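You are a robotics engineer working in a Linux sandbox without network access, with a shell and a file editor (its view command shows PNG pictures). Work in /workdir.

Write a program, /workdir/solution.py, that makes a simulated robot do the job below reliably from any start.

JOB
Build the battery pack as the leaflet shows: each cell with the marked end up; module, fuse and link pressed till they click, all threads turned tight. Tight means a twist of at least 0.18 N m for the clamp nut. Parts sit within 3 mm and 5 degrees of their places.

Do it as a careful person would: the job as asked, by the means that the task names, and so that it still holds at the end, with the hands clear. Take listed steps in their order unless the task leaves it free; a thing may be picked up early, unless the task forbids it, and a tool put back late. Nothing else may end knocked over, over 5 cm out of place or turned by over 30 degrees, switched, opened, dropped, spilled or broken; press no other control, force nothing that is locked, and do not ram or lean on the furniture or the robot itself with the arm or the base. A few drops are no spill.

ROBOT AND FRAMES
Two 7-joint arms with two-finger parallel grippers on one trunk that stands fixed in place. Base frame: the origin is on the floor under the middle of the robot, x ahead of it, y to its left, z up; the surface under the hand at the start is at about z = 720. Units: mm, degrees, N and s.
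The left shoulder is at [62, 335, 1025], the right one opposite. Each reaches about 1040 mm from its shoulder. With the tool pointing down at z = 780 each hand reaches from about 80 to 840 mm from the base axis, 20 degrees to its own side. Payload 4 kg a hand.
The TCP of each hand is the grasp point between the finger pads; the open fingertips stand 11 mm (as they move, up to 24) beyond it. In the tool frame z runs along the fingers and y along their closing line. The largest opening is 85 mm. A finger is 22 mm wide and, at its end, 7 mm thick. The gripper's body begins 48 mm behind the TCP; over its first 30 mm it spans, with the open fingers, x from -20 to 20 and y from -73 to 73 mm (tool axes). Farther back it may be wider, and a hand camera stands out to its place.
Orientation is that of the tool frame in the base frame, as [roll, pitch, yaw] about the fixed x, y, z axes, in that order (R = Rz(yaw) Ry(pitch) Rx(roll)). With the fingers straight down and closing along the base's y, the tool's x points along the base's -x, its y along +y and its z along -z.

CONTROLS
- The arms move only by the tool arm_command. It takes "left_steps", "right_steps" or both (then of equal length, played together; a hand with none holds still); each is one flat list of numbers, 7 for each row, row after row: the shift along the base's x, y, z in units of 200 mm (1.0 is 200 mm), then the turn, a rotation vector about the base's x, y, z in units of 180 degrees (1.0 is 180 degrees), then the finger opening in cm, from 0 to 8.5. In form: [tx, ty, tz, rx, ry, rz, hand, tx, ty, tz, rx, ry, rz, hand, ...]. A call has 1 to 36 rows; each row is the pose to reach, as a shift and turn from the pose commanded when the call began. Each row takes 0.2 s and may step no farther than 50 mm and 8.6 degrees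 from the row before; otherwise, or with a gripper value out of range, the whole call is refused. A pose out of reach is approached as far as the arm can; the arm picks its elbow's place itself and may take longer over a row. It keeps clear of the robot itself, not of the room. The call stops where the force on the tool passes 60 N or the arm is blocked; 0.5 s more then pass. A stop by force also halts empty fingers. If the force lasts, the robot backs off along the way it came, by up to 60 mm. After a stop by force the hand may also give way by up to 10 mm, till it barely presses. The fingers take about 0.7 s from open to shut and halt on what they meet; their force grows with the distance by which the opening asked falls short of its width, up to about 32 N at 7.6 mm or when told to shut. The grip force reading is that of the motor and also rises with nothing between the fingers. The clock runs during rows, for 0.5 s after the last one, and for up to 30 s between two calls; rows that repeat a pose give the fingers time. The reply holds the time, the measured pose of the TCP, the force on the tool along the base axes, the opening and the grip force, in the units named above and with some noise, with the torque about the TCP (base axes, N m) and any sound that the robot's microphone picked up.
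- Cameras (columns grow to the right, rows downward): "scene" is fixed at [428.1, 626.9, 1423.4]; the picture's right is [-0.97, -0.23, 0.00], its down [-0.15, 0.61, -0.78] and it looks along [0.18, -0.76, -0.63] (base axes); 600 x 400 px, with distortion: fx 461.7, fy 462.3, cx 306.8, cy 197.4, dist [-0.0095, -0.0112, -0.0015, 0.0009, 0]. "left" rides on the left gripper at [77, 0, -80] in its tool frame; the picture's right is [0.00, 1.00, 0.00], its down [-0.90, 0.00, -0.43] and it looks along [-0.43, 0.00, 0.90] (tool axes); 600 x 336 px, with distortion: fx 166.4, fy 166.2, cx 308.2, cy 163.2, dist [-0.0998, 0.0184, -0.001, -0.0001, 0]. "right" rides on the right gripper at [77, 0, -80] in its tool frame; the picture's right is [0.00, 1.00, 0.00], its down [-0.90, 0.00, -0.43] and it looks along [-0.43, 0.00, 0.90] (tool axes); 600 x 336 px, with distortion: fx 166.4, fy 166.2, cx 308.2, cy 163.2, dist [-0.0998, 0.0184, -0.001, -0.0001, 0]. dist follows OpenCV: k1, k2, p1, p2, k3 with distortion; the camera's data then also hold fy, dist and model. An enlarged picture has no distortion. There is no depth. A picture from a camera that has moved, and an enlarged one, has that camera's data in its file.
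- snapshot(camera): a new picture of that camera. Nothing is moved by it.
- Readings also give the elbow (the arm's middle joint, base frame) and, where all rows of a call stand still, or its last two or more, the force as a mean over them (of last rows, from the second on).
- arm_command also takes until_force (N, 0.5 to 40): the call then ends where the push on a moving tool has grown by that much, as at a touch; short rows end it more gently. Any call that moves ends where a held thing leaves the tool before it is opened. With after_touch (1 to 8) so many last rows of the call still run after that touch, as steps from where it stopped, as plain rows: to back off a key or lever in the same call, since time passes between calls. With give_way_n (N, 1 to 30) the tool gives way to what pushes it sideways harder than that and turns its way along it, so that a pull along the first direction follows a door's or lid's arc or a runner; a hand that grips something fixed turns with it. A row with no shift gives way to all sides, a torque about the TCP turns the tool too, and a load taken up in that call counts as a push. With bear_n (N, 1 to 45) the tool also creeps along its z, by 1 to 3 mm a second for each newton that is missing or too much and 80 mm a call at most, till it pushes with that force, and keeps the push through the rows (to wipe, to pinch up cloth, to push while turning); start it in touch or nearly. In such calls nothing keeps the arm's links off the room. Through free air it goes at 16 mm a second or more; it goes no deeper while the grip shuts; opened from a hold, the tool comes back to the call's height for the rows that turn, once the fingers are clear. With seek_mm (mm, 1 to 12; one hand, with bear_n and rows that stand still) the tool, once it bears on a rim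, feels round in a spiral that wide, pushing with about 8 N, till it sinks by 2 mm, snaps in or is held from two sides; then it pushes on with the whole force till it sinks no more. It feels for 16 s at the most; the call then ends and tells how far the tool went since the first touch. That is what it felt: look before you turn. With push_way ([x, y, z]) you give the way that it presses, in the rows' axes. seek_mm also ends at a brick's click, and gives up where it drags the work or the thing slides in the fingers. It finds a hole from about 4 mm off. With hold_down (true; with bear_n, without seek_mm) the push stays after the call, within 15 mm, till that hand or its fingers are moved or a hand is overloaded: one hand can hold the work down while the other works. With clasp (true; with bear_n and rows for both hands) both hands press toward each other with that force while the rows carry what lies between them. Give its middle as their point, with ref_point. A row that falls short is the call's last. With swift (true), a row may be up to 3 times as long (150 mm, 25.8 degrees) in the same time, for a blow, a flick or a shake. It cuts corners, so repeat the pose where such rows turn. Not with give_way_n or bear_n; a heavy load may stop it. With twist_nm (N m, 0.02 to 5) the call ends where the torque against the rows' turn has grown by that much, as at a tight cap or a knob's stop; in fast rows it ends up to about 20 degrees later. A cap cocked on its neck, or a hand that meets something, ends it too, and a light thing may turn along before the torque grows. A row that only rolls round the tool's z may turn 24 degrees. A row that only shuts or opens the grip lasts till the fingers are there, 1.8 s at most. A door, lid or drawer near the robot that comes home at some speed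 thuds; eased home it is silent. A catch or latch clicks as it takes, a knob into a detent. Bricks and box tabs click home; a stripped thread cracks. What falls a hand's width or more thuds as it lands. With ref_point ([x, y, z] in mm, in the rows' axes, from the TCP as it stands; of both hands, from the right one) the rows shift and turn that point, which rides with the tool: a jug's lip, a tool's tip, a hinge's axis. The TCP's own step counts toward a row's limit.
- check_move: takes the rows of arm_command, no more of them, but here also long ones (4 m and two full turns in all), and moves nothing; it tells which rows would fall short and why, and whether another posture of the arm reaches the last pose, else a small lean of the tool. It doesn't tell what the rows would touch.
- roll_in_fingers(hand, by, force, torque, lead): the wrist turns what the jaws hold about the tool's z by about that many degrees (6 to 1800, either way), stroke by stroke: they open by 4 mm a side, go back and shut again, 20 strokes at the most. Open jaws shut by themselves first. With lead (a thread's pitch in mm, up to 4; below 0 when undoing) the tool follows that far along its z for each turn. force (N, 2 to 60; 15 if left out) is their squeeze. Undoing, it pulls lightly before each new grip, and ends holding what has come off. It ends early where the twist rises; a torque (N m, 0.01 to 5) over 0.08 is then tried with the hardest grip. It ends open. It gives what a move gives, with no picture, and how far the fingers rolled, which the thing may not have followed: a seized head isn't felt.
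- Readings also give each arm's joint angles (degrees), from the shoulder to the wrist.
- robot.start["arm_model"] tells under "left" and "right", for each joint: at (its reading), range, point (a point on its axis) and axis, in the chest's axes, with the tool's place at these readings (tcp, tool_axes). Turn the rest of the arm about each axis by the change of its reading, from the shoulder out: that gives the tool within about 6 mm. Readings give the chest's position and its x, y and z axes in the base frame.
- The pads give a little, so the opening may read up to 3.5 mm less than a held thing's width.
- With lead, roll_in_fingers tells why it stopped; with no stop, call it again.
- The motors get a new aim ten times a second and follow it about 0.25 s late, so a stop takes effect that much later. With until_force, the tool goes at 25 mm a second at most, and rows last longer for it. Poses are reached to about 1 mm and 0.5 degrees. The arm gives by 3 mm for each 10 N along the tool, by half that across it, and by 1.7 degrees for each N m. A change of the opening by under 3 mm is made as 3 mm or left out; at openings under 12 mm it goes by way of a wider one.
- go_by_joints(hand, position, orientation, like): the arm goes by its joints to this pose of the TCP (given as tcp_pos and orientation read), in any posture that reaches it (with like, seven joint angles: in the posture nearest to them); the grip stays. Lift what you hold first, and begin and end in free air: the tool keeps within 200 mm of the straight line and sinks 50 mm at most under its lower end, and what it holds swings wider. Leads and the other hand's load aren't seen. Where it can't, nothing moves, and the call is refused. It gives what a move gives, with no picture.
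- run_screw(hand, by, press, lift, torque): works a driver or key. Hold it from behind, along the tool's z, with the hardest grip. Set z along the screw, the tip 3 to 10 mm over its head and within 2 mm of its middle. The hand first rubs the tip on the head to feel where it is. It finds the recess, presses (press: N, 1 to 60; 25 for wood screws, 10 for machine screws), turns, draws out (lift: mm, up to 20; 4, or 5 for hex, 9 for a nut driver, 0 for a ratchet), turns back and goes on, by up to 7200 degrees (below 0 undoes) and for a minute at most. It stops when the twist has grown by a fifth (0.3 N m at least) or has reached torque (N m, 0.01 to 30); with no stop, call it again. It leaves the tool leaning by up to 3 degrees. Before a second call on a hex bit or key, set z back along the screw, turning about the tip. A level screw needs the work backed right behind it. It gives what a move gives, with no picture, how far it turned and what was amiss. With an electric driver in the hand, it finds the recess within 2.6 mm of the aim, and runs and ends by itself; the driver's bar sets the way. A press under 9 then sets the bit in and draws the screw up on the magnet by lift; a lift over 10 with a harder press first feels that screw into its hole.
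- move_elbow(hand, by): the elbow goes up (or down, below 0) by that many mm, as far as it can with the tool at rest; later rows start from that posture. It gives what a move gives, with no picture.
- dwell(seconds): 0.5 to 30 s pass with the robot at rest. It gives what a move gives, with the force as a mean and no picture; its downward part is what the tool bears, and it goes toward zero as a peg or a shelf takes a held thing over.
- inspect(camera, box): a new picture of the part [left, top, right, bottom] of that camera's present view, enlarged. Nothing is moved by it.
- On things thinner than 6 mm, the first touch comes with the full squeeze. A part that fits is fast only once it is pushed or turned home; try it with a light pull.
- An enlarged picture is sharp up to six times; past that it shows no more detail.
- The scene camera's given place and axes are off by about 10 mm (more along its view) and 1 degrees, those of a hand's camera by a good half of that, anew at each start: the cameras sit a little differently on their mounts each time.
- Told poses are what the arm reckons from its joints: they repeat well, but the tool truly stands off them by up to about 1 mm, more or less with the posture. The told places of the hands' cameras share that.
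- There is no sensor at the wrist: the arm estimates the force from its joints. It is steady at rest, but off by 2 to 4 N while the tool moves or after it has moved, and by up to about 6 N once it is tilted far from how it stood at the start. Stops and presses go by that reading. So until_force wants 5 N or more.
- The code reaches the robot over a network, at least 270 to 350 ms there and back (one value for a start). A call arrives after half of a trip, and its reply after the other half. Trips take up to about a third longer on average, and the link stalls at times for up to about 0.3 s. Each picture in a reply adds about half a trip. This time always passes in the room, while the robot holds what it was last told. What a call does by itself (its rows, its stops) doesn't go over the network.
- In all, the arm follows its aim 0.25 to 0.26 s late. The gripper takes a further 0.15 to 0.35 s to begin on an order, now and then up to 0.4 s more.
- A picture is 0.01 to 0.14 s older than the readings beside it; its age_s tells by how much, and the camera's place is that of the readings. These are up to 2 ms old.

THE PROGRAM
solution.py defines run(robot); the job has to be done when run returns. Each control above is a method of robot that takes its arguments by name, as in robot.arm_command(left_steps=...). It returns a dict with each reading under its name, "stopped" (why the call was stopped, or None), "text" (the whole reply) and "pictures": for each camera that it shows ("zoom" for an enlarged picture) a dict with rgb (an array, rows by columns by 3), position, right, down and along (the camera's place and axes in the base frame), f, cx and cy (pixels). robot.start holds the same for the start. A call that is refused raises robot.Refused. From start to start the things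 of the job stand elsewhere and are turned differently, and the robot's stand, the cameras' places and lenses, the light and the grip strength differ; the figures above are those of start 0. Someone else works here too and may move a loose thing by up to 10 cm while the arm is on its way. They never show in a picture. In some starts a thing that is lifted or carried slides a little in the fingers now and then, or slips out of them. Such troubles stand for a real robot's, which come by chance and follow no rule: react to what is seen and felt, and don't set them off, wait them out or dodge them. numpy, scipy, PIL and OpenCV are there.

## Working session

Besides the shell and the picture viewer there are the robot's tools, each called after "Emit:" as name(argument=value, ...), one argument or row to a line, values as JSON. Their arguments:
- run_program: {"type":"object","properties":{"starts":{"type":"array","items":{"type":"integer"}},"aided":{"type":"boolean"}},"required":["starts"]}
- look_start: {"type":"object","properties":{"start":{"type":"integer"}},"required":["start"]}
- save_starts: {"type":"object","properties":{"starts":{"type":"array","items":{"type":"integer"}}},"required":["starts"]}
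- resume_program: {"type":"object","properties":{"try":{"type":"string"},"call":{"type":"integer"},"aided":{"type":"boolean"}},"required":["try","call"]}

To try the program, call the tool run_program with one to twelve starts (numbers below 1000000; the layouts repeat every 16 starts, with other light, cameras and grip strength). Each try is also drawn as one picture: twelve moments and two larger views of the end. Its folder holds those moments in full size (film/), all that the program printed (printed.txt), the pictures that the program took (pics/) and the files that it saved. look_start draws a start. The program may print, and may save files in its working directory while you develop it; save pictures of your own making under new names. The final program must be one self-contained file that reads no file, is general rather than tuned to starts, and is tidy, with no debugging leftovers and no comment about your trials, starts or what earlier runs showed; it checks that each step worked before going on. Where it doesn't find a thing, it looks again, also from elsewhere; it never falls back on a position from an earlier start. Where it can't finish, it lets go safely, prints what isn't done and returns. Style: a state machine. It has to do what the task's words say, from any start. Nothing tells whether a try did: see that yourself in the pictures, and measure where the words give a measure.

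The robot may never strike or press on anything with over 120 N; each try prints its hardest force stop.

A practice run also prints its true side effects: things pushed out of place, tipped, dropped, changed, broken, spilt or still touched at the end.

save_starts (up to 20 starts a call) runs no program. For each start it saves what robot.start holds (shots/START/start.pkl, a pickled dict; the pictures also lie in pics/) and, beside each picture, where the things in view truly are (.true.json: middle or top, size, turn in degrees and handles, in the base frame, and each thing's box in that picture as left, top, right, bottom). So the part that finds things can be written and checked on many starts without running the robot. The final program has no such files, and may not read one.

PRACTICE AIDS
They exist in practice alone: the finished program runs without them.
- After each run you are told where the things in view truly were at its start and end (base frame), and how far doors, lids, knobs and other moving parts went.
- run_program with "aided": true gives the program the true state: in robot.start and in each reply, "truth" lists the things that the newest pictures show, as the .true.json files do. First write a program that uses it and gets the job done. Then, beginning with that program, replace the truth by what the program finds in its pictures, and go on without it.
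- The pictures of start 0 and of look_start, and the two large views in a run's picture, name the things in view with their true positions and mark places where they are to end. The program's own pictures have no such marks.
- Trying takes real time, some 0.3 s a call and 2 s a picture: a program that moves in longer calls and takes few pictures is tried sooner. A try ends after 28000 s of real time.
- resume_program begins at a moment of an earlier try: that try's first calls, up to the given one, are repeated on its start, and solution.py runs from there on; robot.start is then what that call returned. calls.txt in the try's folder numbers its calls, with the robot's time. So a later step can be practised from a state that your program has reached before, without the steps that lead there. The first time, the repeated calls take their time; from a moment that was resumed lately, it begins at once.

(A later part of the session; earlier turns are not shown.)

```bash
cd /workdir; cat tools/ins.py; for r in 038_start403 038_start404 038_start405 038_start406 038_start407 038_start409 038_start412 038_start414 038_start415; do echo == $r; python3 tools/ins.py $r 'nut' 6 2>&1 | cut -c1-330; done
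```

```text
"""ins.py RUN PATTERN [max]: the INSERT sections whose FETCH line matches"""
import sys,re,glob
f=glob.glob(f'/workdir/runs/{sys.argv[1]}*/log.txt')[0]; on=False; show=False; n=0; most=int(sys.argv[3]) if len(sys.argv)>3 else 1; skip=int(sys.argv[4]) if len(sys.argv)>4 else 0
for l in open(f):
    if l.startswith('FETCH'): on=bool(re.search(sys.argv[2],l)); head=l.strip()
    if re.match('[A-Z_]+ #',l):
        if l.startswith('INSERT') and on:
            n+=1; show=skip<n<=skip+most
            if show: print(re.sub(' +',' ',head))
        elif not re.match('PRESS|RELEASE|SCREW',l): show=False
    if show and not l.startswith('  truth') and not(l.startswith('  #') and not re.search(r'S\[|over |STOP|stopped|heard',l)):
        l=re.sub(r'(left|right) joints allow a turn about the tool.s z of: \[.*?\]( \|)?','',l.rstrip()); l=re.sub(r' +',' ',l).replace('[ ','[').replace(' ]',']').replace("'",'').replace('the force on the tool changed by as much as was asked','TOUCH').replace('until_force: ','uf'); l=re.sub(r'; the commanded pose[^|]*','',l); l=re.sub(r'stopped in row (\d+) \(\w+ hand\)',r'STOP\1',l); l=re.sub(r' t\d+ ',' ',l); l=re.sub(r' p\[[^]]*\]','',l)
        print(l[:260])
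== 038_start403
FETCH #394 t774 nut>right nut [ 538.01 -366.26 729.7 ] r+0/-30:0.1 r+0/-169:0.0
INSERT #401 t788
 #403 r w25.6 F[0 1 0] e[0.3 0.5 -0.7] S[-88.1 114.5 23.]0.1deg
 label (8, array([0.79, -0.24, -0.22, -0.03]))
 fit 405_o21 check_hold nut step [0.35 -0.01 0.32 0. 0. -0.] [0.96] err [1.11 -0.78 -0.42] tilt 0.2/0
 #407 r w25.6 F[-2 2 2] e[0.1 -0.1 -0.2] S[0.2 -0.2 24.1]0.1deg
 #408 r w25.6 F[-2 2 2] e[0.1 -0.1 -0.1] S[0.2 -0.2 24.]0.1deg
 #409 r {uf8} w25.6 F[-1 1 1] e[0.1 -0. 0.5] S[0.1 -0. 6.2]0.1deg
 #410 r {uf8} w25.6 F[-3 1 4] e[-0.1 0.3 3.] S[-0. 0.2 1.]0.2deg
 #411 r {bear_n: 9} w25.6 F[-4 1 9] e[0.1 0.3 3.] S[0.2 0.3 1.]0.1deg
 #412 r w25.6 F[-2 2 -1] e[-0.2 0. 0.] S[-0. 0.2 1.]0.3deg
SCREW_ON #412 t806
 tq [-0.37, -0.1, -0.32] [(cradle, [629, -102, 765], -95.0), (clamp, [650, -104, 793], 0), (strip, [650, -104, 806], 0), (nut, [640, -211, 814], 0)]
 tq [-0.03, -0.15, -0.11] [(cradle, [629, -102, 765], -95.0), (clamp, [649, -104, 793], 0), (strip, [650, -104, 806], 0), (nut, [640, -211, 812], 0)]
RELEASE #416 t948
 fit 419_o22 stands_at nut step [-0.33 -1.3 -0.2 0.11 -0.14 -0.03] [0.89] err [-0.81 -1.07 0.89] tilt 0.6/0
FETCH #433 t980 nut>left nut [537.69 40.6 729.7 ] l+0/150:0.0 l+0/145:0.3
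INSERT #442 t1002
 #444 l w25.6 F[0 -1 2] e[0.1 -0.1 0.1] S[-113.8 -88.4 24.4]0.0deg
 label (8, array([-1.44, -2.98, -0.4 , -1.24]))
 fit 446_o24 check_hold nut step [-0.71 0.01 -0.51 -0. -0. -0.] [0.75] err [0.3 -2.81 -0.49] tilt 0.1/0
 #448 l w25.6 F[0 0 1] e[0.2 0.4 0.3] S[0.2 0.5 24.8]0.2deg
 #449 l w25.6 F[0 0 1] e[0.1 0.3 -0.2] S[0.1 0.4 24.6]0.2deg
 #450 l {uf8} w25.6 F[0 1 1] e[0.4 -0. 0.1] S[0.4 0.1 5.8]0.2deg
 #451 l {uf8} w25.6 F[-3 2 7] e[0.5 0.3 5.1] S[0.5 0.4 3.1]0.2deg
 #452 l {bear_n: 9} w25.6 F[-2 4 10] e[0.8 1.9 2.8] S[0.7 2.1 0.8]0.3deg
 #453 l w25.6 F[0 0 1] e[0. 0. 0.] S[0.6 2.1 0.8]0.4deg
SCREW_ON #453 t1019
 tq [0.12, 0.02, 0.02] [(cradle, [631, -102, 765], -94.0), (clamp, [651, -103, 793], 0), (strip, [651, -103, 806], 0), (nut, [643, -210, 812], 0), (nut, [659, 3, 814], 0)]
 tq [0.03, -0.14, 0.04] [(cradle, [631, -102, 765], -94.0), (clamp, [650, -103, 793], 0), (strip, [651, -103, 806], 0), (nut, [643, -210, 812], 0), (nut, [659, 3, 812], 0)]
 tq [0.3, -0.13, -0.16] [(cradle, [631, -102, 765], -94.0), (clamp, [650, -103, 793], 0), (strip, [651, -103, 806], 0), (nut, [643, -210, 812], 0), (nut, [659, 3, 811], 0)]
RELEASE #459 t1178
 fit 462_o25 stands_at nut step [-0.89 -0.58 -0.01 0.14 0.19 -0.02] [0.86] err [-1.26 -0.79 1.97] tilt 0.7/0
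== 038_start404
FETCH #411 t792 nut>right nut [ 592.33 -295.43 729.7 ] r+0/44:0.0 r+0/-166:0.4
INSERT #419 t813
 #421 r w26.3 F[1 0 0] e[-0.1 0.1 -0.2] S[-80. -2.4 24.]0.2deg
 label (8, array([-0.75, 0.52, -0.09, 0.11]))
 fit 423_o24 check_hold nut step [-0.52 -0.01 -0.37 0. -0. 0.] [0.75] err [0.37 0.16 -0.46] tilt 0.2/0
 #425 r w26.3 F[-1 1 -1] e[-0.7 0.3 -0.5] S[-0.6 0.3 23.7]0.2deg
 #426 r w26.3 F[0 1 -1] e[0.4 0.2 0.6] S[0.5 0.2 24.3]0.2deg
 #427 r {uf8} w26.3 F[0 1 0] e[-0. 0. -0.1] S[-0.1 0. 5.6]0.4deg
 #428 r {uf8} w26.3 F[0 1 0] e[-0. 0.6 4.] S[-0.1 0.6 2.]0.4deg STOP4: TOUCH
 #429 r {bear_n: 9} w26.3 F[-3 -1 8] e[0.2 0.3 -1.7] S[0.1 0.4 0.3]0.3deg
 #430 r w26.3 F[-1 0 2] e[-0.1 0. 0.] S[0. 0.3 0.3]0.3deg
SCREW_ON #430 t830
 tq [-0.37, 0.21, 0.09] [(cradle, [688, 9, 765], -92.0), (clamp, [708, 8, 793], 0), (strip, [708, 8, 806], 0), (nut, [704, -99, 813], 0)]
 tq [-0.14, 0.02, 0.1] [(cradle, [688, 9, 765], -92.0), (clamp, [708, 9, 793], 0), (strip, [708, 8, 806], 0), (nut, [704, -99, 811], 0)]
RELEASE #434 t968
 fit 437_o25 stands_at nut step [-0.56 -0.07 0.31 0. 0.51 0.06] [0.94] err [-0.1 0.86 0.73] tilt 0.8/0
FETCH #451 t998 nut>left nut [557.23 140.6 729.7 ] l+0/75:0.0 l+0/163:0.4
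INSERT #461 t1021
 #463 l w26.3 F[0 1 1] e[0.2 -0.1 -0.4] S[-117.4 -83.6 23.8]0.2deg
 label (8, array([1.04, -2.27, -0.41, -0.18]))
 fit 465_o27 check_hold nut step [-0.51 0. -0.26 0. 0. -0.] [0.75] err [1.48 -2.64 0.47] tilt 0.2/0
 #467 l w26.3 F[0 -1 -2] e[-0.3 0.2 -0.] S[-0.3 0.2 24.5]0.1deg
 #468 l w26.3 F[-1 -1 -1] e[0.6 -0.2 -0.1] S[0.6 -0.2 24.4]0.1deg
 #469 l {uf8} w26.3 F[0 -1 0] e[0.2 0.1 -0.3] S[0.2 0.1 5.4]0.1deg
 #470 l {uf8} w26.0 F[0 2 4] e[0.2 0.7 3.7] S[0.2 0.7 1.7]0.1deg
 #471 l {bear_n: 9} w26.0 F[-2 3 9] e[0.2 0.7 3.7] S[0.2 0.7 1.7]0.2deg
 #472 l {bear_n: 9, seek_mm: 4} w26.0 F[-1 7 6] e[0.6 1.4 5.6] S[0.5 1.5 1.7]0.4deg the left tool went since the first touch: [0.4, 0.7, 0.1]
PRINT Setback in insert: the left nut does not find its way in
FETCH #451 t998 nut>left nut [557.23 140.6 729.7 ] l+0/75:0.0 l+0/163:0.4
INSERT #475 t1057
 #477 l w26.0 F[0 0 0] e[-0. 0.5 -0.4] S[-117.5 -83.3 24.1]0.3deg
 label (8, array([-7.86, 0.19, -0.39, -2.8]))
 fit 479_o28 check_hold nut step [-0.18 0. -0.06 0. 0. -0.] [0.85] err [1.2 -2.51 0.99] tilt 0.4/1
 #481 l w26.0 F[-1 0 -1] e[-0.1 0.7 -0.3] S[-0.2 0.7 24.2]0.1deg
 #482 l w26.0 F[0 0 -1] e[-0.1 0.7 0.] S[-0.2 0.7 24.2]0.1deg
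 #483 l {uf8} w26.0 F[0 -1 0] e[-0.3 -0.3 -0.5] S[-0.4 -0.3 5.2]0.1deg
 #484 l {uf8} w26.0 F[0 3 4] e[0.2 0.7 3.4] S[0.1 0.7 1.4]0.3deg
 #485 l {bear_n: 9} w26.0 F[-2 4 9] e[0.3 0.7 3.4] S[0.2 0.7 1.4]0.3deg
 #486 l w26.0 F[0 2 2] e[0. 0. 0.] S[0.2 0.7 1.4]0.3deg
SCREW_ON #486 t1072
 tq [0.01, 0.1, -0.15] [(cradle, [679, 9, 765], -95.0), (clamp, [700, 7, 793], 0), (strip, [700, 7, 806], 0), (nut, [691, -100, 811], 0), (nut, [708, 114, 814], 0)]
 tq [0.25, 0.08, -0.12] [(cradle, [680, 9, 765], -95.0), (clamp, [700, 8, 793], 0), (strip, [700, 7, 806], 0), (nut, [691, -99, 811], 0), (nut, [710, 114, 812], 0)]
 tq [-0.16, -0.01, -0.16] [(cradle, [680, 9, 765], -95.0), (clamp, [700, 8, 793], 0), (strip, [700, 7, 806], 0), (nut, [691, -99, 811], 0), (nut, [709, 114, 811], 0)]
RELEASE #492 t1229
 fit 495_o29 stands_at nut step [-1.5 -1.48 -0.26 0.27 0.26 0.] [0.9] err [-1.11 0.06 1.3] tilt 0.7/0
== 038_start405
FETCH #628 t1220 nut>right nut [511.48 -98.59 729.7 ] r+0/-15:0.0 r+0/-165:0.1
INSERT #635 t1233
 #637 r w25.9 F[-1 0 0] e[0. 0.1 -0.6] S[-120.5 79.3 23.5]0.4deg
 label (8, array([0.63, 0.39, -0.39, -0.01]))
 fit 639_o30 check_hold nut step [-0.39 -0.01 -0.22 0. -0. -0.] [0.85] err [0. 0.22 -0.05] tilt 0.5/0
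 #641 r w25.9 F[0 0 0] e[-0.2 -0.4 -0.3] S[-0.1 -0.4 24.2]0.2deg
 #642 r w25.9 F[0 0 0] e[-0.2 -0.4 0.] S[-0.1 -0.4 24.2]0.2deg
 #643 r {uf8} w25.9 F[-2 0 0] e[0.1 -0.4 -0.3] S[0.2 -0.4 5.4]0.1deg
 #644 r {uf8} w25.5 F[-4 -1 5] e[-0.6 0.5 2.8] S[-0.6 0.5 0.8]0.1deg
 #645 r {bear_n: 9} w25.5 F[-5 -1 10] e[-0.5 0.5 2.8] S[-0.5 0.5 0.8]0.1deg
 #646 r w25.5 F[-1 -1 0] e[-0.1 0. 0.] S[-0.6 0.5 0.8]0.1deg
SCREW_ON #646 t1251
 tq [-0.2, -0.35, 0.07] [(cradle, [652, -77, 765], -92.0), (clamp, [672, -77, 793], 0), (strip, [672, -78, 806], 0), (nut, [669, -185, 814], 0)]
 tq [-0.04, -0.17, 0.12] [(cradle, [651, -77, 765], -92.0), (clamp, [672, -77, 793], 0), (strip, [672, -78, 806], 0), (nut, [668, -184, 812], 0)]
 tq [0.04, -0.32, 0.07] [(cradle, [651, -77, 765], -92.0), (clamp, [672, -77, 793], 0), (strip, [672, -78, 806], 0), (nut, [668, -184, 812], 0)]
RELEASE #652 t1409
 fit 655_o31 stands_at nut step [0.28 0.7 0.31 0.34 -0. 0.17] [0.88] err [-0.37 -0.09 0.88] tilt 0.2/0
FETCH #670 t1450 nut>left nut [547. 43.44 729.7 ] l+0/150:0.0 l+0/149:0.3
INSERT #680 t1474
 #682 l w25.9 F[1 1 -1] e[-0.4 -0.2 -0.2] S[-119.5 -121.1 24.3]0.1deg
 label (8, array([3.25, 3.71, -0.47, -0.62]))
 fit 684_o33 check_hold nut step [-0.02 -0. 0.06 0. 0. 0.] [0.78] err [2.28 1.91 -0.03] tilt 0.3/0
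 #686 l w25.9 F[0 1 0] e[-0.3 0.8 -0.1] S[-0.3 0.8 24.5]0.1deg
 #687 l w25.9 F[0 1 0] e[0.4 -0.2 0.1] S[0.4 -0.2 24.6]0.1deg
 #688 l {uf8} w25.9 F[1 1 0] e[-0.2 -0.2 -0.5] S[-0.2 -0.2 5.2]0.1deg
 #689 l {uf8} w25.9 F[0 2 0] e[0.1 -0.5 6.] S[0.1 -0.5 4.]0.1deg STOP6: TOUCH
 #690 l {bear_n: 9} w25.9 F[-1 3 9] e[0.2 -0.7 0.] S[0.3 -0.8 4.]0.4deg
 #691 l {bear_n: 9, seek_mm: 4} w25.5 F[-2 5 8] e[-2.8 -7.3 2.3] S[-2.3 -7.2 0.7]1.4deg the left tool went since the first touch: [-3.4, -6.6, -3.2]
PRINT Setback in insert: the left nut does not find its way in
FETCH #670 t1450 nut>left nut [547. 43.44 729.7 ] l+0/150:0.0 l+0/149:0.3
INSERT #694 t1511
 #696 l w25.5 F[-1 1 0] e[0.2 -0.1 -0.6] S[-117.4 -122.3 24.]0.4deg
 label (8, array([-8.65, -10.33, -0.63, -0.31]))
 fit 698_o34 check_hold nut step [-0.19 0. -0.16 -0. -0. -0.] [0.83] err [2.28 1.35 -0.31] tilt 0.5/1
 #700 l w25.5 F[1 1 1] e[-0.1 -0.3 -0.5] S[0. -0.3 24.2]0.3deg
 #701 l w25.5 F[0 1 1] e[0. -0.2 -0.1] S[0.1 -0.2 24.1]0.3deg
 #702 l {uf8} w25.5 F[0 0 0] e[0.1 0.5 -0.5] S[0.2 0.5 5.2]0.3deg
 #703 l {uf8} w25.5 F[0 0 0] e[0.7 0. 5.5] S[0.7 -0.1 3.5]0.4deg STOP6: TOUCH
 #704 l {bear_n: 9} w25.5 F[0 1 8] e[0.9 0. -0.1] S[1. -0.2 3.4]0.6deg
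 #705 l {bear_n: 9, seek_mm: 4} w25.5 F[2 -8 7] e[-6.9 -3. 1.6] S[-6.4 -3.2 -0.2]1.3deg the left tool went since the first touch: [-7.9, -3.1, -3.7]
PRINT Setback in insert: the left nut does not find its way in
FETCH #670 t1450 nut>left nut [547. 43.44 729.7 ] l+0/150:0.0 l+0/149:0.3
INSERT #708 t1548
 #710 l w25.5 F[-2 4 0] e[-1.2 -0.8 0.8] S[-118.2 -123.7 25.5]0.3deg
 label None
 #713 l w25.5 F[-1 2 -1] e[0.7 0.2 0.7] S[-119.1 -2.5 25.4]0.3deg
 label None
PRINT Setback in insert: the cradle is not where it was
== 038_start406
FETCH #593 t1101 nut>right nut [ 641.43 -123.37 729.7 ] r+0/-165:0.1 r+0/-148:0.4
INSERT #602 t1122
 #604 r w26.0 F[0 0 1] e[-0.1 -0.1 -0.1] S[-77.5 82.3 23.1]0.2deg
 label (8, array([-1.45, 0.03, -0.18, 0.14]))
 fit 606_o26 check_hold nut step [0.32 0. 0.34 0. 0. -0.] [0.78] err [-1.82 0.2 -1.21] tilt 0.4/1
 #608 r w26.0 F[0 0 0] e[-0.3 -0.6 -0.5] S[-0.3 -0.5 23.7]0.1deg
 #609 r w26.0 F[0 0 -2] e[0.1 0.2 -0.2] S[0.1 0.2 23.5]0.1deg
 #610 r {uf8} w26.0 F[0 -1 2] e[0.3 -0.1 0.1] S[0.3 -0.1 5.8]0.1deg
 #611 r {uf8} w26.0 F[-1 -1 4] e[0.1 0.1 2.] S[0.1 0.2 0.]0.1deg
 #612 r {bear_n: 9} w26.0 F[-2 -2 8] e[0.1 0.1 1.9] S[0.1 0.2 -0.1]0.1deg
 #613 r w26.0 F[-1 -1 3] e[0. 0. 0.1] S[0.1 0.2 0.]0.1deg
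SCREW_ON #613 t1137
 tq [0.29, 0.21, -0.07] [(cradle, [657, 67, 765], -88.0), (clamp, [677, 68, 793], 0), (strip, [676, 68, 806], 0), (nut, [680, -39, 813], 0)]
 tq [0.19, -0.01, 0.03] [(cradle, [656, 67, 765], -88.0), (clamp, [677, 67, 793], 0), (strip, [676, 67, 806], 0), (nut, [679, -40, 811], 0)]
RELEASE #617 t1274
 fit 620_o27 stands_at nut step [0.2 0.04 0.06 0.21 -0.69 0.07] [0.9] err [0.25 0.73 1.31] tilt 0.6/0
FETCH #634 t1307 nut>left nut [557.23 242.29 729.7 ] l+0/29:0.0 l+0/166:0.1
INSERT #643 t1326
 #645 l w25.6 F[0 0 -1] e[-0.4 -0. -0.3] S[-80.4 2.7 24.]0.1deg
 label (8, array([-1.87, 0.2 , 0.24, -0.47]))
 fit 647_o29 check_hold nut step [0.13 0. 0.09 -0. -0. -0.] [0.75] err [-2.84 0.64 -0.08] tilt 0.4/0
 #649 l w25.6 F[0 -2 -1] e[-0.4 0.2 0.1] S[-0.4 0.2 24.]0.1deg
 #650 l w25.6 F[0 -2 -1] e[-0.4 0.2 0.] S[-0.4 0.2 24.]0.1deg
 #651 l {uf8} w25.6 F[1 -1 0] e[1.1 -0. -0.] S[1.1 -0. 5.7]0.1deg
 #652 l {uf8} w25.6 F[-1 0 3] e[0.3 -0.3 2.2] S[0.2 -0.3 0.2]0.1deg
 #653 l {bear_n: 9} w25.6 F[-3 0 9] e[0.3 -0.3 2.2] S[0.2 -0.3 0.2]0.1deg
 #654 l w25.6 F[0 0 2] e[0. 0. 0.] S[0.2 -0.3 0.2]0.1deg
SCREW_ON #654 t1344
 tq [0.01, -0.03, 0.06] [(cradle, [655, 68, 765], -88.0), (clamp, [675, 68, 793], 0), (strip, [675, 68, 806], 0), (nut, [672, 175, 814], 0), (nut, [679, -39, 811], 0)]
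 tq [-0.21, -0.21, 0.07] [(cradle, [655, 68, 765], -88.0), (clamp, [675, 68, 793], 0), (strip, [675, 68, 806], 0), (nut, [671, 176, 812], 0), (nut, [678, -38, 811], 0)]
 tq [0.07, 0.11, 0.02] [(cradle, [655, 68, 765], -88.0), (clamp, [675, 69, 793], 0), (strip, [675, 68, 806], 0), (nut, [671, 176, 811], 0), (nut, [678, -38, 811], 0)]
RELEASE #660 t1504
 fit 663_o30 stands_at nut step [-0.19 0.49 0.35 -0.16 -0.17 0.] [0.94] err [0.4 0.24 0.39] tilt 0.8/0
== 038_start407
FETCH #392 t729 nut>right nut [ 623.75 -258.53 729.7 ] r+0/-164:0.0 r+0/-154:0.5
INSERT #399 t745
 #401 r w26.5 F[-1 -2 -2] e[0.4 0.1 -0.1] S[-82.5 33.7 24.]0.4deg
 label (8, array([0.16, 0.3 , -0.48, -0.01]))
 fit 403_o25 check_hold nut step [-0.13 0.01 -0.01 -0. -0. 0.] [0.77] err [0.09 -0.06 -0.89] tilt 0.3/0
 #405 r w26.5 F[-1 -1 -1] e[-0. -0.3 0.1] S[0. -0.3 24.7]0.1deg
 #406 r w26.5 F[-1 -1 -1] e[-0.1 -0.3 -0.2] S[-0.1 -0.3 24.5]0.1deg
 #407 r {uf8} w26.5 F[-1 -1 0] e[-0. -0. 0.6] S[-0. 0. 6.3]0.1deg
 #408 r {uf8} w26.5 F[-2 -1 3] e[-0.4 0.3 2.7] S[-0.4 0.3 0.7]0.1deg
 #409 r {bear_n: 9} w26.5 F[-3 -2 8] e[-0.3 0.3 2.7] S[-0.3 0.3 0.7]0.2deg
 #410 r w26.5 F[-2 -1 3] e[0. 0. 0.] S[-0.3 0.3 0.7]0.1deg
SCREW_ON #410 t759
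 tq [-0.16, -0.06, -0.24] [(cradle, [693, 22, 765], -95.0), (clamp, [713, 21, 793], 0), (strip, [713, 22, 806], 0), (nut, [705, -86, 813], 0)]
 tq [0.01, -0.08, -0.16] [(cradle, [693, 23, 765], -95.0), (clamp, [713, 21, 793], 0), (strip, [712, 22, 806], 0), (nut, [703, -86, 811], 0)]
RELEASE #414 t893
 fit 417_o26 stands_at nut step [-0.35 -0.52 -0.02 -0.02 0.23 -0.07] [0.84] err [0.7 -0.9 2.51] tilt 0.8/0
FETCH #431 t926 nut>left nut [543. 24.33 729.7 ] l+0/150:0.0 l+0/160:0.6
INSERT #440 t947
 #442 l w26.5 F[1 0 0] e[-0.4 0.7 -0.3] S[-80.2 -5.8 24.3]0.1deg
 label (8, array([-2.62, 1.24, 0.36, -0.87]))
 fit 444_o28 check_hold nut step [0.62 0.01 0.53 -0. 0. -0.] [0.5] err [-0.92 2.26 -0.34] tilt 0.1/0
 fit 444_o29 check_hold nut step [-0.5 0.02 2.7 -0. -2.18 -0.] [0.62] err [-2.06 2.66 -2.51] tilt 2.2/0
 #446 l w26.5 F[1 0 1] e[0.2 -0. -0.2] S[0.2 0. 23.5]0.1deg
 #447 l w26.5 F[1 0 1] e[0.1 0.1 -0.3] S[0.1 0.1 23.2]0.1deg
 #448 l {uf8} w26.5 F[2 0 0] e[-0.2 0.2 -0.3] S[-0.3 0.2 5.4]0.1deg
 #449 l {uf8} w26.5 F[0 0 3] e[-0.6 0.1 2.2] S[-0.6 0.1 0.2]0.3deg
 #450 l {bear_n: 9} w26.5 F[-2 1 9] e[-0.1 0.1 2.2] S[-0.1 0.1 0.2]0.2deg
 #451 l w26.5 F[0 0 2] e[0. -0.2 0.2] S[-0.1 -0.1 0.4]0.2deg
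SCREW_ON #451 t960
 tq [0.01, 0.14, 0.06] [(cradle, [692, 24, 765], -95.0), (clamp, [712, 23, 793], 0), (strip, [711, 22, 806], 0), (nut, [721, 130, 813], 0), (nut, [703, -84, 811], 0)]
 tq [-0.24, -0.04, 0.16] [(cradle, [691, 25, 765], -94.0), (clamp, [712, 23, 793], 0), (strip, [711, 22, 806], 0), (nut, [720, 130, 811], 0), (nut, [703, -84, 811], 0)]
RELEASE #455 t1102
 fit 458_o30 stands_at nut step [0.25 0.73 0.38 -0.33 -0.56 0.01] [0.95] err [-0.32 0.48 0.58] tilt 1.0/0
== 038_start409
FETCH #394 t746 nut>right nut [ 613.78 -182.98 729.7 ] r+0/-164:0.0 r+0/-155:0.2
INSERT #401 t762
 #403 r w25.6 F[-2 0 0] e[-0.6 0.5 -0.] S[-84. 33.2 24.4]0.3deg
 label (8, array([0.26, -0.85, -0.51, 0.02]))
 fit 405_o26 check_hold nut step [0.18 0.01 0.17 -0. 0. -0.] [0.84] err [-0. -1.33 0.13] tilt 0.4/1
 #407 r w25.6 F[-2 0 0] e[0.1 -0.2 -0.4] S[0. -0.1 24.2]0.3deg
 #408 r w25.6 F[-2 0 0] e[0.1 -0.2 -0.1] S[0. -0.1 24.1]0.3deg
 #409 r {uf8} w25.6 F[0 -1 0] e[0.2 -0.1 -0.7] S[0.3 -0. 5.]0.2deg
 #410 r {uf8} w25.6 F[-3 1 4] e[-0.4 0.7 2.9] S[-0.4 0.7 0.9]0.3deg
 #411 r {bear_n: 9} w25.6 F[-5 0 8] e[-0.2 0.7 2.9] S[-0.2 0.8 0.9]0.3deg
 #412 r w25.6 F[-3 0 2] e[-0.2 0. 0.] S[-0.4 0.7 0.9]0.3deg
SCREW_ON #412 t776
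 tq [0.22, -0.21, 0.02] [(cradle, [673, -13, 765], -95.0), (clamp, [692, -14, 793], 0), (strip, [693, -15, 806], 0), (nut, [683, -121, 814], 0)]
 tq [0.11, 0.01, -0.06] [(cradle, [672, -14, 765], -95.0), (clamp, [692, -15, 793], 0), (strip, [692, -16, 806], 0), (nut, [682, -122, 812], 0)]
 tq [-0.05, 0.1, -0.03] [(cradle, [672, -14, 765], -95.0), (clamp, [692, -15, 793], 0), (strip, [692, -15, 806], 0), (nut, [682, -122, 811], 0)]
RELEASE #418 t928
 fit 421_o27 stands_at nut step [-0.44 0.44 0.3 0.14 -0.12 0.01] [0.94] err [-0.86 -0.18 0.53] tilt 0.7/0
FETCH #436 t965 nut>left nut [566.15 37. 729.7 ] l+0/150:0.0 l+0/129:0.4
INSERT #445 t984
 #447 l w26.0 F[0 0 1] e[0.1 0.1 0.] S[-76. -46.9 24.6]0.2deg
 label (8, array([-1.22, -3.07, -0.38, -0.37]))
 fit 449_o29 check_hold nut step [-0.97 0.01 -0.75 -0. -0. -0.] [0.85] err [-0.35 -3.44 0.19] tilt 0.1/0
 #451 l w26.0 F[1 0 1] e[-0.5 -0.2 0.2] S[-0.5 -0.2 24.6]0.2deg
 #452 l w26.0 F[1 0 1] e[-0.6 -0.1 -0.1] S[-0.6 -0.1 24.5]0.2deg
 #453 l {uf8} w26.0 F[0 -1 2] e[0.3 -0.3 -0.6] S[0.4 -0.3 5.1]0.2deg
 #454 l {uf8} w25.6 F[0 0 2] e[1. 0.4 2.5] S[1. 0.4 0.5]0.4deg STOP6: TOUCH
 #455 l {bear_n: 9} w25.6 F[1 1 8] e[0.9 0.3 0.] S[0.9 0.3 0.5]0.3deg
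 #456 l w25.6 F[1 0 4] e[0. 0. 0.] S[0.9 0.3 0.5]0.3deg
SCREW_ON #456 t998
 tq [0.13, 0.03, -0.03] [(cradle, [674, -14, 765], -95.0), (clamp, [694, -15, 793], 0), (strip, [694, -15, 806], 0), (nut, [685, -122, 811], 0), (nut, [703, 91, 814], 0)]
 tq [0.01, 0.19, 0.13] [(cradle, [674, -14, 765], -95.0), (clamp, [693, -15, 793], 0), (strip, [693, -15, 806], 0), (nut, [685, -122, 811], 0), (nut, [702, 91, 812], 0)]
 tq [0.02, -0.07, 0.08] [(cradle, [674, -14, 765], -95.0), (clamp, [694, -15, 793], 0), (strip, [694, -15, 806], 0), (nut, [685, -122, 811], 0), (nut, [704, 91, 811], 0)]
RELEASE #462 t1158
 fit 465_o30 stands_at nut step [0.35 0.44 0.37 -0.25 -0.24 -0.13] [0.89] err [-2.11 -1.1 1.66] tilt 1.4/0
== 038_start412
FETCH #400 t792 nut>right nut [ 587.17 -296.96 729.7 ] r+0/44:0.0 r+0/-163:0.2
INSERT #408 t813
 #410 r w26.0 F[1 0 -1] e[-0.2 -0. 0.] S[-117.8 83.6 24.2]0.4deg
 label (8, array([0.4 , 1.79, -0.32, 0.11]))
 fit 412_o25 check_hold nut step [0.3 0. 0.33 -0. 0. -0.] [0.9] err [0.81 1.75 0.07] tilt 0.5/0
 #414 r w26.0 F[0 0 0] e[0. 0. 0.5] S[0. 0.1 24.9]0.1deg
 #415 r w26.0 F[0 0 0] e[0. 0.1 0.] S[0. 0.2 24.9]0.2deg
 #416 r {uf8} w26.0 F[0 -1 0] e[0.5 0.4 -0.8] S[0.5 0.4 4.9]0.1deg
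 #417 r {uf8} w25.5 F[-3 -2 4] e[0.2 -0.3 2.8] S[0.2 -0.3 0.8]0.1deg
 #418 r {bear_n: 9} w25.5 F[-4 -2 8] e[0.4 -0.3 2.8] S[0.4 -0.3 0.8]0.1deg
 #419 r w25.5 F[-2 -2 2] e[0. 0. 0.] S[0.4 -0.3 0.8]0.1deg
SCREW_ON #419 t832
 tq [-0.29, -0.02, -0.03] [(cradle, [676, -40, 765], -89.0), (clamp, [696, -39, 793], 0), (strip, [696, -39, 806], 0), (nut, [698, -146, 814], 0)]
 tq [0.05, 0.04, -0.09] [(cradle, [675, -40, 765], -89.0), (clamp, [695, -39, 793], 0), (strip, [695, -40, 806], 0), (nut, [696, -147, 812], 0)]
 tq [0.05, 0.18, 0.08] [(cradle, [675, -40, 765], -89.0), (clamp, [695, -39, 793], 0), (strip, [695, -40, 806], 0), (nut, [696, -147, 811], 0)]
RELEASE #425 t987
 fit 428_o26 stands_at nut step [0.62 -0.48 0.47 -0.31 -0.32 -0.13] [0.92] err [1.09 0.73 0.29] tilt 1.0/0
FETCH #442 t1020 nut>left nut [547. -12.78 729.7 ] l+0/150:0.0 l+0/151:0.3
INSERT #451 t1039
 #453 l w26.3 F[0 0 -2] e[-0.2 0.6 -0.6] S[-81.5 -36.8 23.8]0.3deg
 label (8, array([2.03, 0.94, -0.4 , -0.83]))
 fit 455_o28 check_hold nut step [-0.29 0.01 -0.1 -0. 0. -0.] [0.8] err [3.47 2.27 -0.09] tilt 0.4/1
 #457 l w26.3 F[0 1 -2] e[-0.2 0.5 0.2] S[-0.2 0.5 24.7]0.1deg
 #458 l w26.3 F[0 0 -2] e[0.5 -0.5 0.] S[0.5 -0.5 24.7]0.1deg
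 #459 l {uf8} w26.3 F[-1 0 -1] e[-0.1 0.2 -0.4] S[-0.1 0.2 5.3]0.2deg
 #460 l {uf8} w26.3 F[-1 1 -1] e[0.8 -0.3 5.7] S[0.8 -0.3 3.7]0.0deg STOP6: TOUCH
 #461 l {bear_n: 9} w26.3 F[-2 2 9] e[1. -0.6 0.] S[1.1 -0.7 3.7]0.4deg
 #462 l {bear_n: 9, seek_mm: 4} w26.0 F[-4 9 7] e[2.3 1.7 2.9] S[2.6 1.6 0.9]0.6deg the left tool went since the first touch: [1.6, 2.2, -2.7]
PRINT Setback in insert: the left nut does not find its way in
FETCH #442 t1020 nut>left nut [547. -12.78 729.7 ] l+0/150:0.0 l+0/151:0.3
INSERT #465 t1074
 #467 l w25.5 F[0 -1 -2] e[-0.7 0. 0.2] S[-81.3 -38.6 24.7]0.1deg
 label (8, array([4.42, 1.74, -0.42, 0.31]))
 fit 469_o29 check_hold nut step [-0.44 -0.01 -0.35 0. -0. -0.] [0.82] err [2.75 2.46 -0.47] tilt 0.3/4
 #471 l w25.5 F[-1 1 -2] e[-0.2 0.1 0.1] S[-0.2 0.1 24.7]0.1deg
 #472 l w25.5 F[-1 1 -2] e[-0.2 0.1 -0.2] S[-0.2 0.1 24.5]0.1deg
 #473 l {uf8} w25.5 F[0 0 -1] e[-0.2 0.4 -0.2] S[-0.2 0.4 5.5]0.2deg
 #474 l {uf8} w25.5 F[-2 1 6] e[0.4 -0.1 5.3] S[0.4 -0.2 3.3]0.1deg
 #475 l {bear_n: 9} w25.5 F[-2 1 9] e[1.1 -0.4 5.] S[1.1 -0.5 3.]0.3deg
 #476 l {bear_n: 9, seek_mm: 4} w25.5 F[6 1 6] e[-7.3 -3.9 2.6] S[-6.8 -3.6 -0.3]1.7deg the left tool went since the first touch: [-8.7, -3.7, -3.3]
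PRINT Setback in insert: the left nut does not find its way in
FETCH #442 t1020 nut>left nut [547. -12.78 729.7 ] l+0/150:0.0 l+0/151:0.3
INSERT #479 t1110
 #481 l w25.5 F[-1 1 -4] e[-0.9 -0.6 0.1] S[-81.9 -39. 24.7]0.6deg
 label None
 #484 l w25.5 F[-3 3 -2] e[-0.6 0.3 0.3] S[-83.3 -117.9 24.9]0.1deg
 label None
PRINT Setback in insert: the cradle is not where it was
== 038_start414
FETCH #509 t987 nut>right nut [ 701.29 -405.86 729.7 ] r+0/134:0.1 r+0/-119:0.4
INSERT #516 t1002
 #518 r w25.5 F[0 1 -1] e[0.6 -0.2 -0.1] S[-79. 80.2 24.1]0.0deg
 label (8, array([-0.1 , -0.63, -0.49, 0.13]))
 fit 520_o24 check_hold nut step [-0.01 -0. 0.03 -0. 0. 0.] [0.89] err [0.51 -0.08 0.39] tilt 0.0/1
 #522 r w25.5 F[0 1 1] e[-0.4 -0.6 0.3] S[-0.5 -0.6 24.8]0.1deg
 #523 r w25.5 F[0 1 1] e[-0.5 -0.5 -0.1] S[-0.6 -0.5 24.7]0.1deg
 #524 r {uf8} w25.5 F[0 2 0] e[-0. -0. -0.2] S[-0.1 0. 5.5]0.1deg
 #525 r {uf8} w25.5 F[-2 1 5] e[-0.3 1.3 3.] S[-0.4 1.3 1.]0.2deg
 #526 r {bear_n: 9} w25.5 F[-4 1 9] e[-0.1 1.3 3.] S[-0.2 1.3 1.]0.2deg
 #527 r w25.5 F[-1 1 1] e[0. 0. 0.] S[-0.2 1.3 1.]0.2deg
SCREW_ON #527 t1019
 tq [-0.22, 0.01, 0.07] [(cradle, [689, -1, 765], -89.0), (clamp, [709, 0, 793], 0), (strip, [708, 0, 806], 0), (nut, [711, -108, 813], 0)]
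 tq [-0.15, 0.06, 0.05] [(cradle, [688, -1, 765], -90.0), (clamp, [708, -1, 793], 0), (strip, [708, -1, 806], 0), (nut, [709, -108, 811], 0)]
RELEASE #531 t1152
 fit 534_o25 stands_at nut step [-0.41 -0.71 -0.27 0.08 0.23 -0.03] [0.86] err [0.42 -1.34 1.48] tilt 1.2/0
FETCH #633 t1327 nut>left nut [580.38 51.8 729.7 ] l+0/149:0.0 l+0/120:0.4
INSERT #642 t1348
 #644 l w26.1 F[1 1 -1] e[-0.2 0.1 -0.2] S[-80.7 -79.5 24.1]0.4deg
 label (8, array([-0.37, -1.72, -0.5 , -0.05]))
 fit 646_o27 check_hold nut step [-0.7 0.01 -0.44 -0. 0. -0.] [0.8] err [0.69 -3.02 0.34] tilt 0.3/1
 #648 l w26.1 F[0 -1 0] e[-0.2 0.2 -0.4] S[-0.2 0.2 24.2]0.0deg
 #649 l w26.1 F[0 -1 0] e[-0.2 0.2 0.1] S[-0.2 0.2 24.3]0.0deg
 #650 l {uf8} w26.1 F[-1 -2 0] e[0.2 0.1 -0.3] S[0.2 0.1 5.4]0.0deg
 #651 l {uf8} w26.1 F[-1 3 5] e[-0.1 0.3 3.5] S[-0.1 0.3 1.5]0.0deg
 #652 l {bear_n: 9} w26.1 F[-2 3 9] e[0.1 0.2 3.5] S[0.1 0.2 1.5]0.0deg
 #653 l w26.1 F[0 1 2] e[-0.2 0. 0.] S[-0.1 0.2 1.5]0.0deg
SCREW_ON #653 t1363
 tq [0.17, 0.26, 0.09] [(cradle, [688, -1, 765], -89.0), (clamp, [708, -1, 793], 0), (strip, [708, -1, 806], 0), (nut, [707, 106, 813], 0), (nut, [709, -108, 811], 0)]
 tq [0.04, 0.32, -0.02] [(cradle, [688, -1, 765], -89.0), (clamp, [708, -1, 793], 0), (strip, [708, -1, 806], 0), (nut, [707, 106, 811], 0), (nut, [709, -108, 811], 0)]
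RELEASE #657 t1507
 fit 660_o28 stands_at nut step [0.1 0.58 0.26 0.17 -0.16 -0.04] [0.92] err [-0.27 -0.37 0.92] tilt 0.2/0
== 038_start415
FETCH #673 t1274 nut>right nut [ 603.17 -252.92 729.7 ] r+0/105:0.0 r+0/-167:0.2
INSERT #681 t1294
 #683 r w25.7 F[-1 0 -1] e[-0.1 0.4 -0.1] S[-123.4 75.2 24.1]0.1deg
 label (8, array([0.2 , 0.69, -0.29, -0.01]))
 fit 685_o34 check_hold nut step [-0.12 0.01 -0.1 -0. -0. -0.] [0.9] err [-1.09 0.34 -0.75] tilt 0.1/0
 #687 r w25.7 F[-1 -1 -1] e[-0.6 -0.4 -0.3] S[-0.6 -0.4 24.1]0.1deg
 #688 r w25.7 F[-1 -1 -1] e[-0.6 -0.3 0.1] S[-0.6 -0.3 24.2]0.1deg
 #689 r {uf8} w25.7 F[-2 0 -2] e[-0. -0.5 -0.4] S[0. -0.5 5.3]0.1deg
 #690 r {uf8} w25.7 F[0 0 1] e[-0. -0.3 2.] S[0. -0.3 -0.]0.1deg
 #691 r {bear_n: 9} w25.7 F[-3 -1 8] e[-0. -0.3 2.] S[0. -0.3 -0.]0.1deg
 #692 r w25.7 F[-1 -1 2] e[0. 0. 0.] S[0. -0.3 -0.]0.1deg
SCREW_ON #692 t1310
 tq [0.14, -0.33, -0.03] [(cradle, [680, -4, 765], -92.0), (clamp, [700, -5, 793], 0), (strip, [701, -4, 806], 0), (nut, [696, -112, 814], 0)]
 tq [0.11, -0.19, -0.06] [(cradle, [680, -4, 765], -93.0), (clamp, [700, -5, 793], 0), (strip, [701, -4, 806], 0), (nut, [695, -112, 812], 0)]
 tq [0.02, 0.01, -0.02] [(cradle, [680, -4, 765], -93.0), (clamp, [700, -5, 793], 0), (strip, [701, -4, 806], 0), (nut, [695, -112, 811], 0)]
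RELEASE #698 t1463
 fit 701_o35 stands_at nut step [-0.71 -0.99 -0.21 0.05 -0.33 -0.] [0.93] err [-0.31 -0.59 1.22] tilt 0.4/0
FETCH #701 t1467 nut>left nut [ 516.98 -108.07 729.7 ] l+0/120:0.1 l+0/162:0.3
INSERT #711 t1492
 #713 l w25.9 F[1 -1 -1] e[0.5 0.1 0.1] S[-81.2 36.7 24.5]0.1deg
 label (8, array([-1.12, -1.72, -0.2 , -0.01]))
 fit 715_o36 check_hold nut step [0.64 0.01 0.56 -0. 0. -0.] [0.67] err [-2.17 -0.59 -0.09] tilt 0.1/0
 #717 l w25.9 F[0 -1 -2] e[-0.2 0.2 -0.5] S[-0.3 0.1 23.8]0.2deg
 #718 l w25.9 F[0 -1 -2] e[-0.3 0.1 0.1] S[-0.3 0. 23.9]0.1deg
 #719 l {uf8} w25.9 F[1 -2 -1] e[-0.5 0.3 -0.2] S[-0.6 0.2 5.5]0.1deg
 #720 l {uf8} w25.7 F[0 -1 3] e[-0.5 0.1 2.5] S[-0.5 0. 0.5]0.0deg
 #721 l {bear_n: 9} w25.7 F[-2 0 8] e[-0.5 0.1 2.4] S[-0.5 0. 0.4]0.1deg
 #722 l w25.7 F[1 -1 2] e[0. 0. 0.] S[-0.5 0. 0.4]0.1deg
SCREW_ON #722 t1507
 tq [-0.14, 0.1, 0.3] [(cradle, [679, -4, 765], -92.0), (clamp, [699, -5, 793], 0), (strip, [699, -5, 806], 0), (nut, [695, -112, 811], 0), (nut, [704, 102, 814], 0)]
 tq [0.08, 0.08, 0.16] [(cradle, [678, -4, 765], -92.0), (clamp, [698, -4, 793], 0), (strip, [699, -5, 806], 0), (nut, [695, -111, 811], 0), (nut, [702, 103, 812], 0)]
 tq [-0.03, 0.04, 0.11] [(cradle, [678, -3, 765], -92.0), (clamp, [698, -4, 793], 0), (strip, [699, -5, 806], 0), (nut, [695, -111, 811], 0), (nut, [702, 103, 811], 0)]
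RELEASE #728 t1666
 fit 731_o37 stands_at nut step [-0.21 -0.06 0.36 0.02 -0.05 0.14] [0.93] err [-0.38 -0.08 0.37] tilt 0.4/0
```

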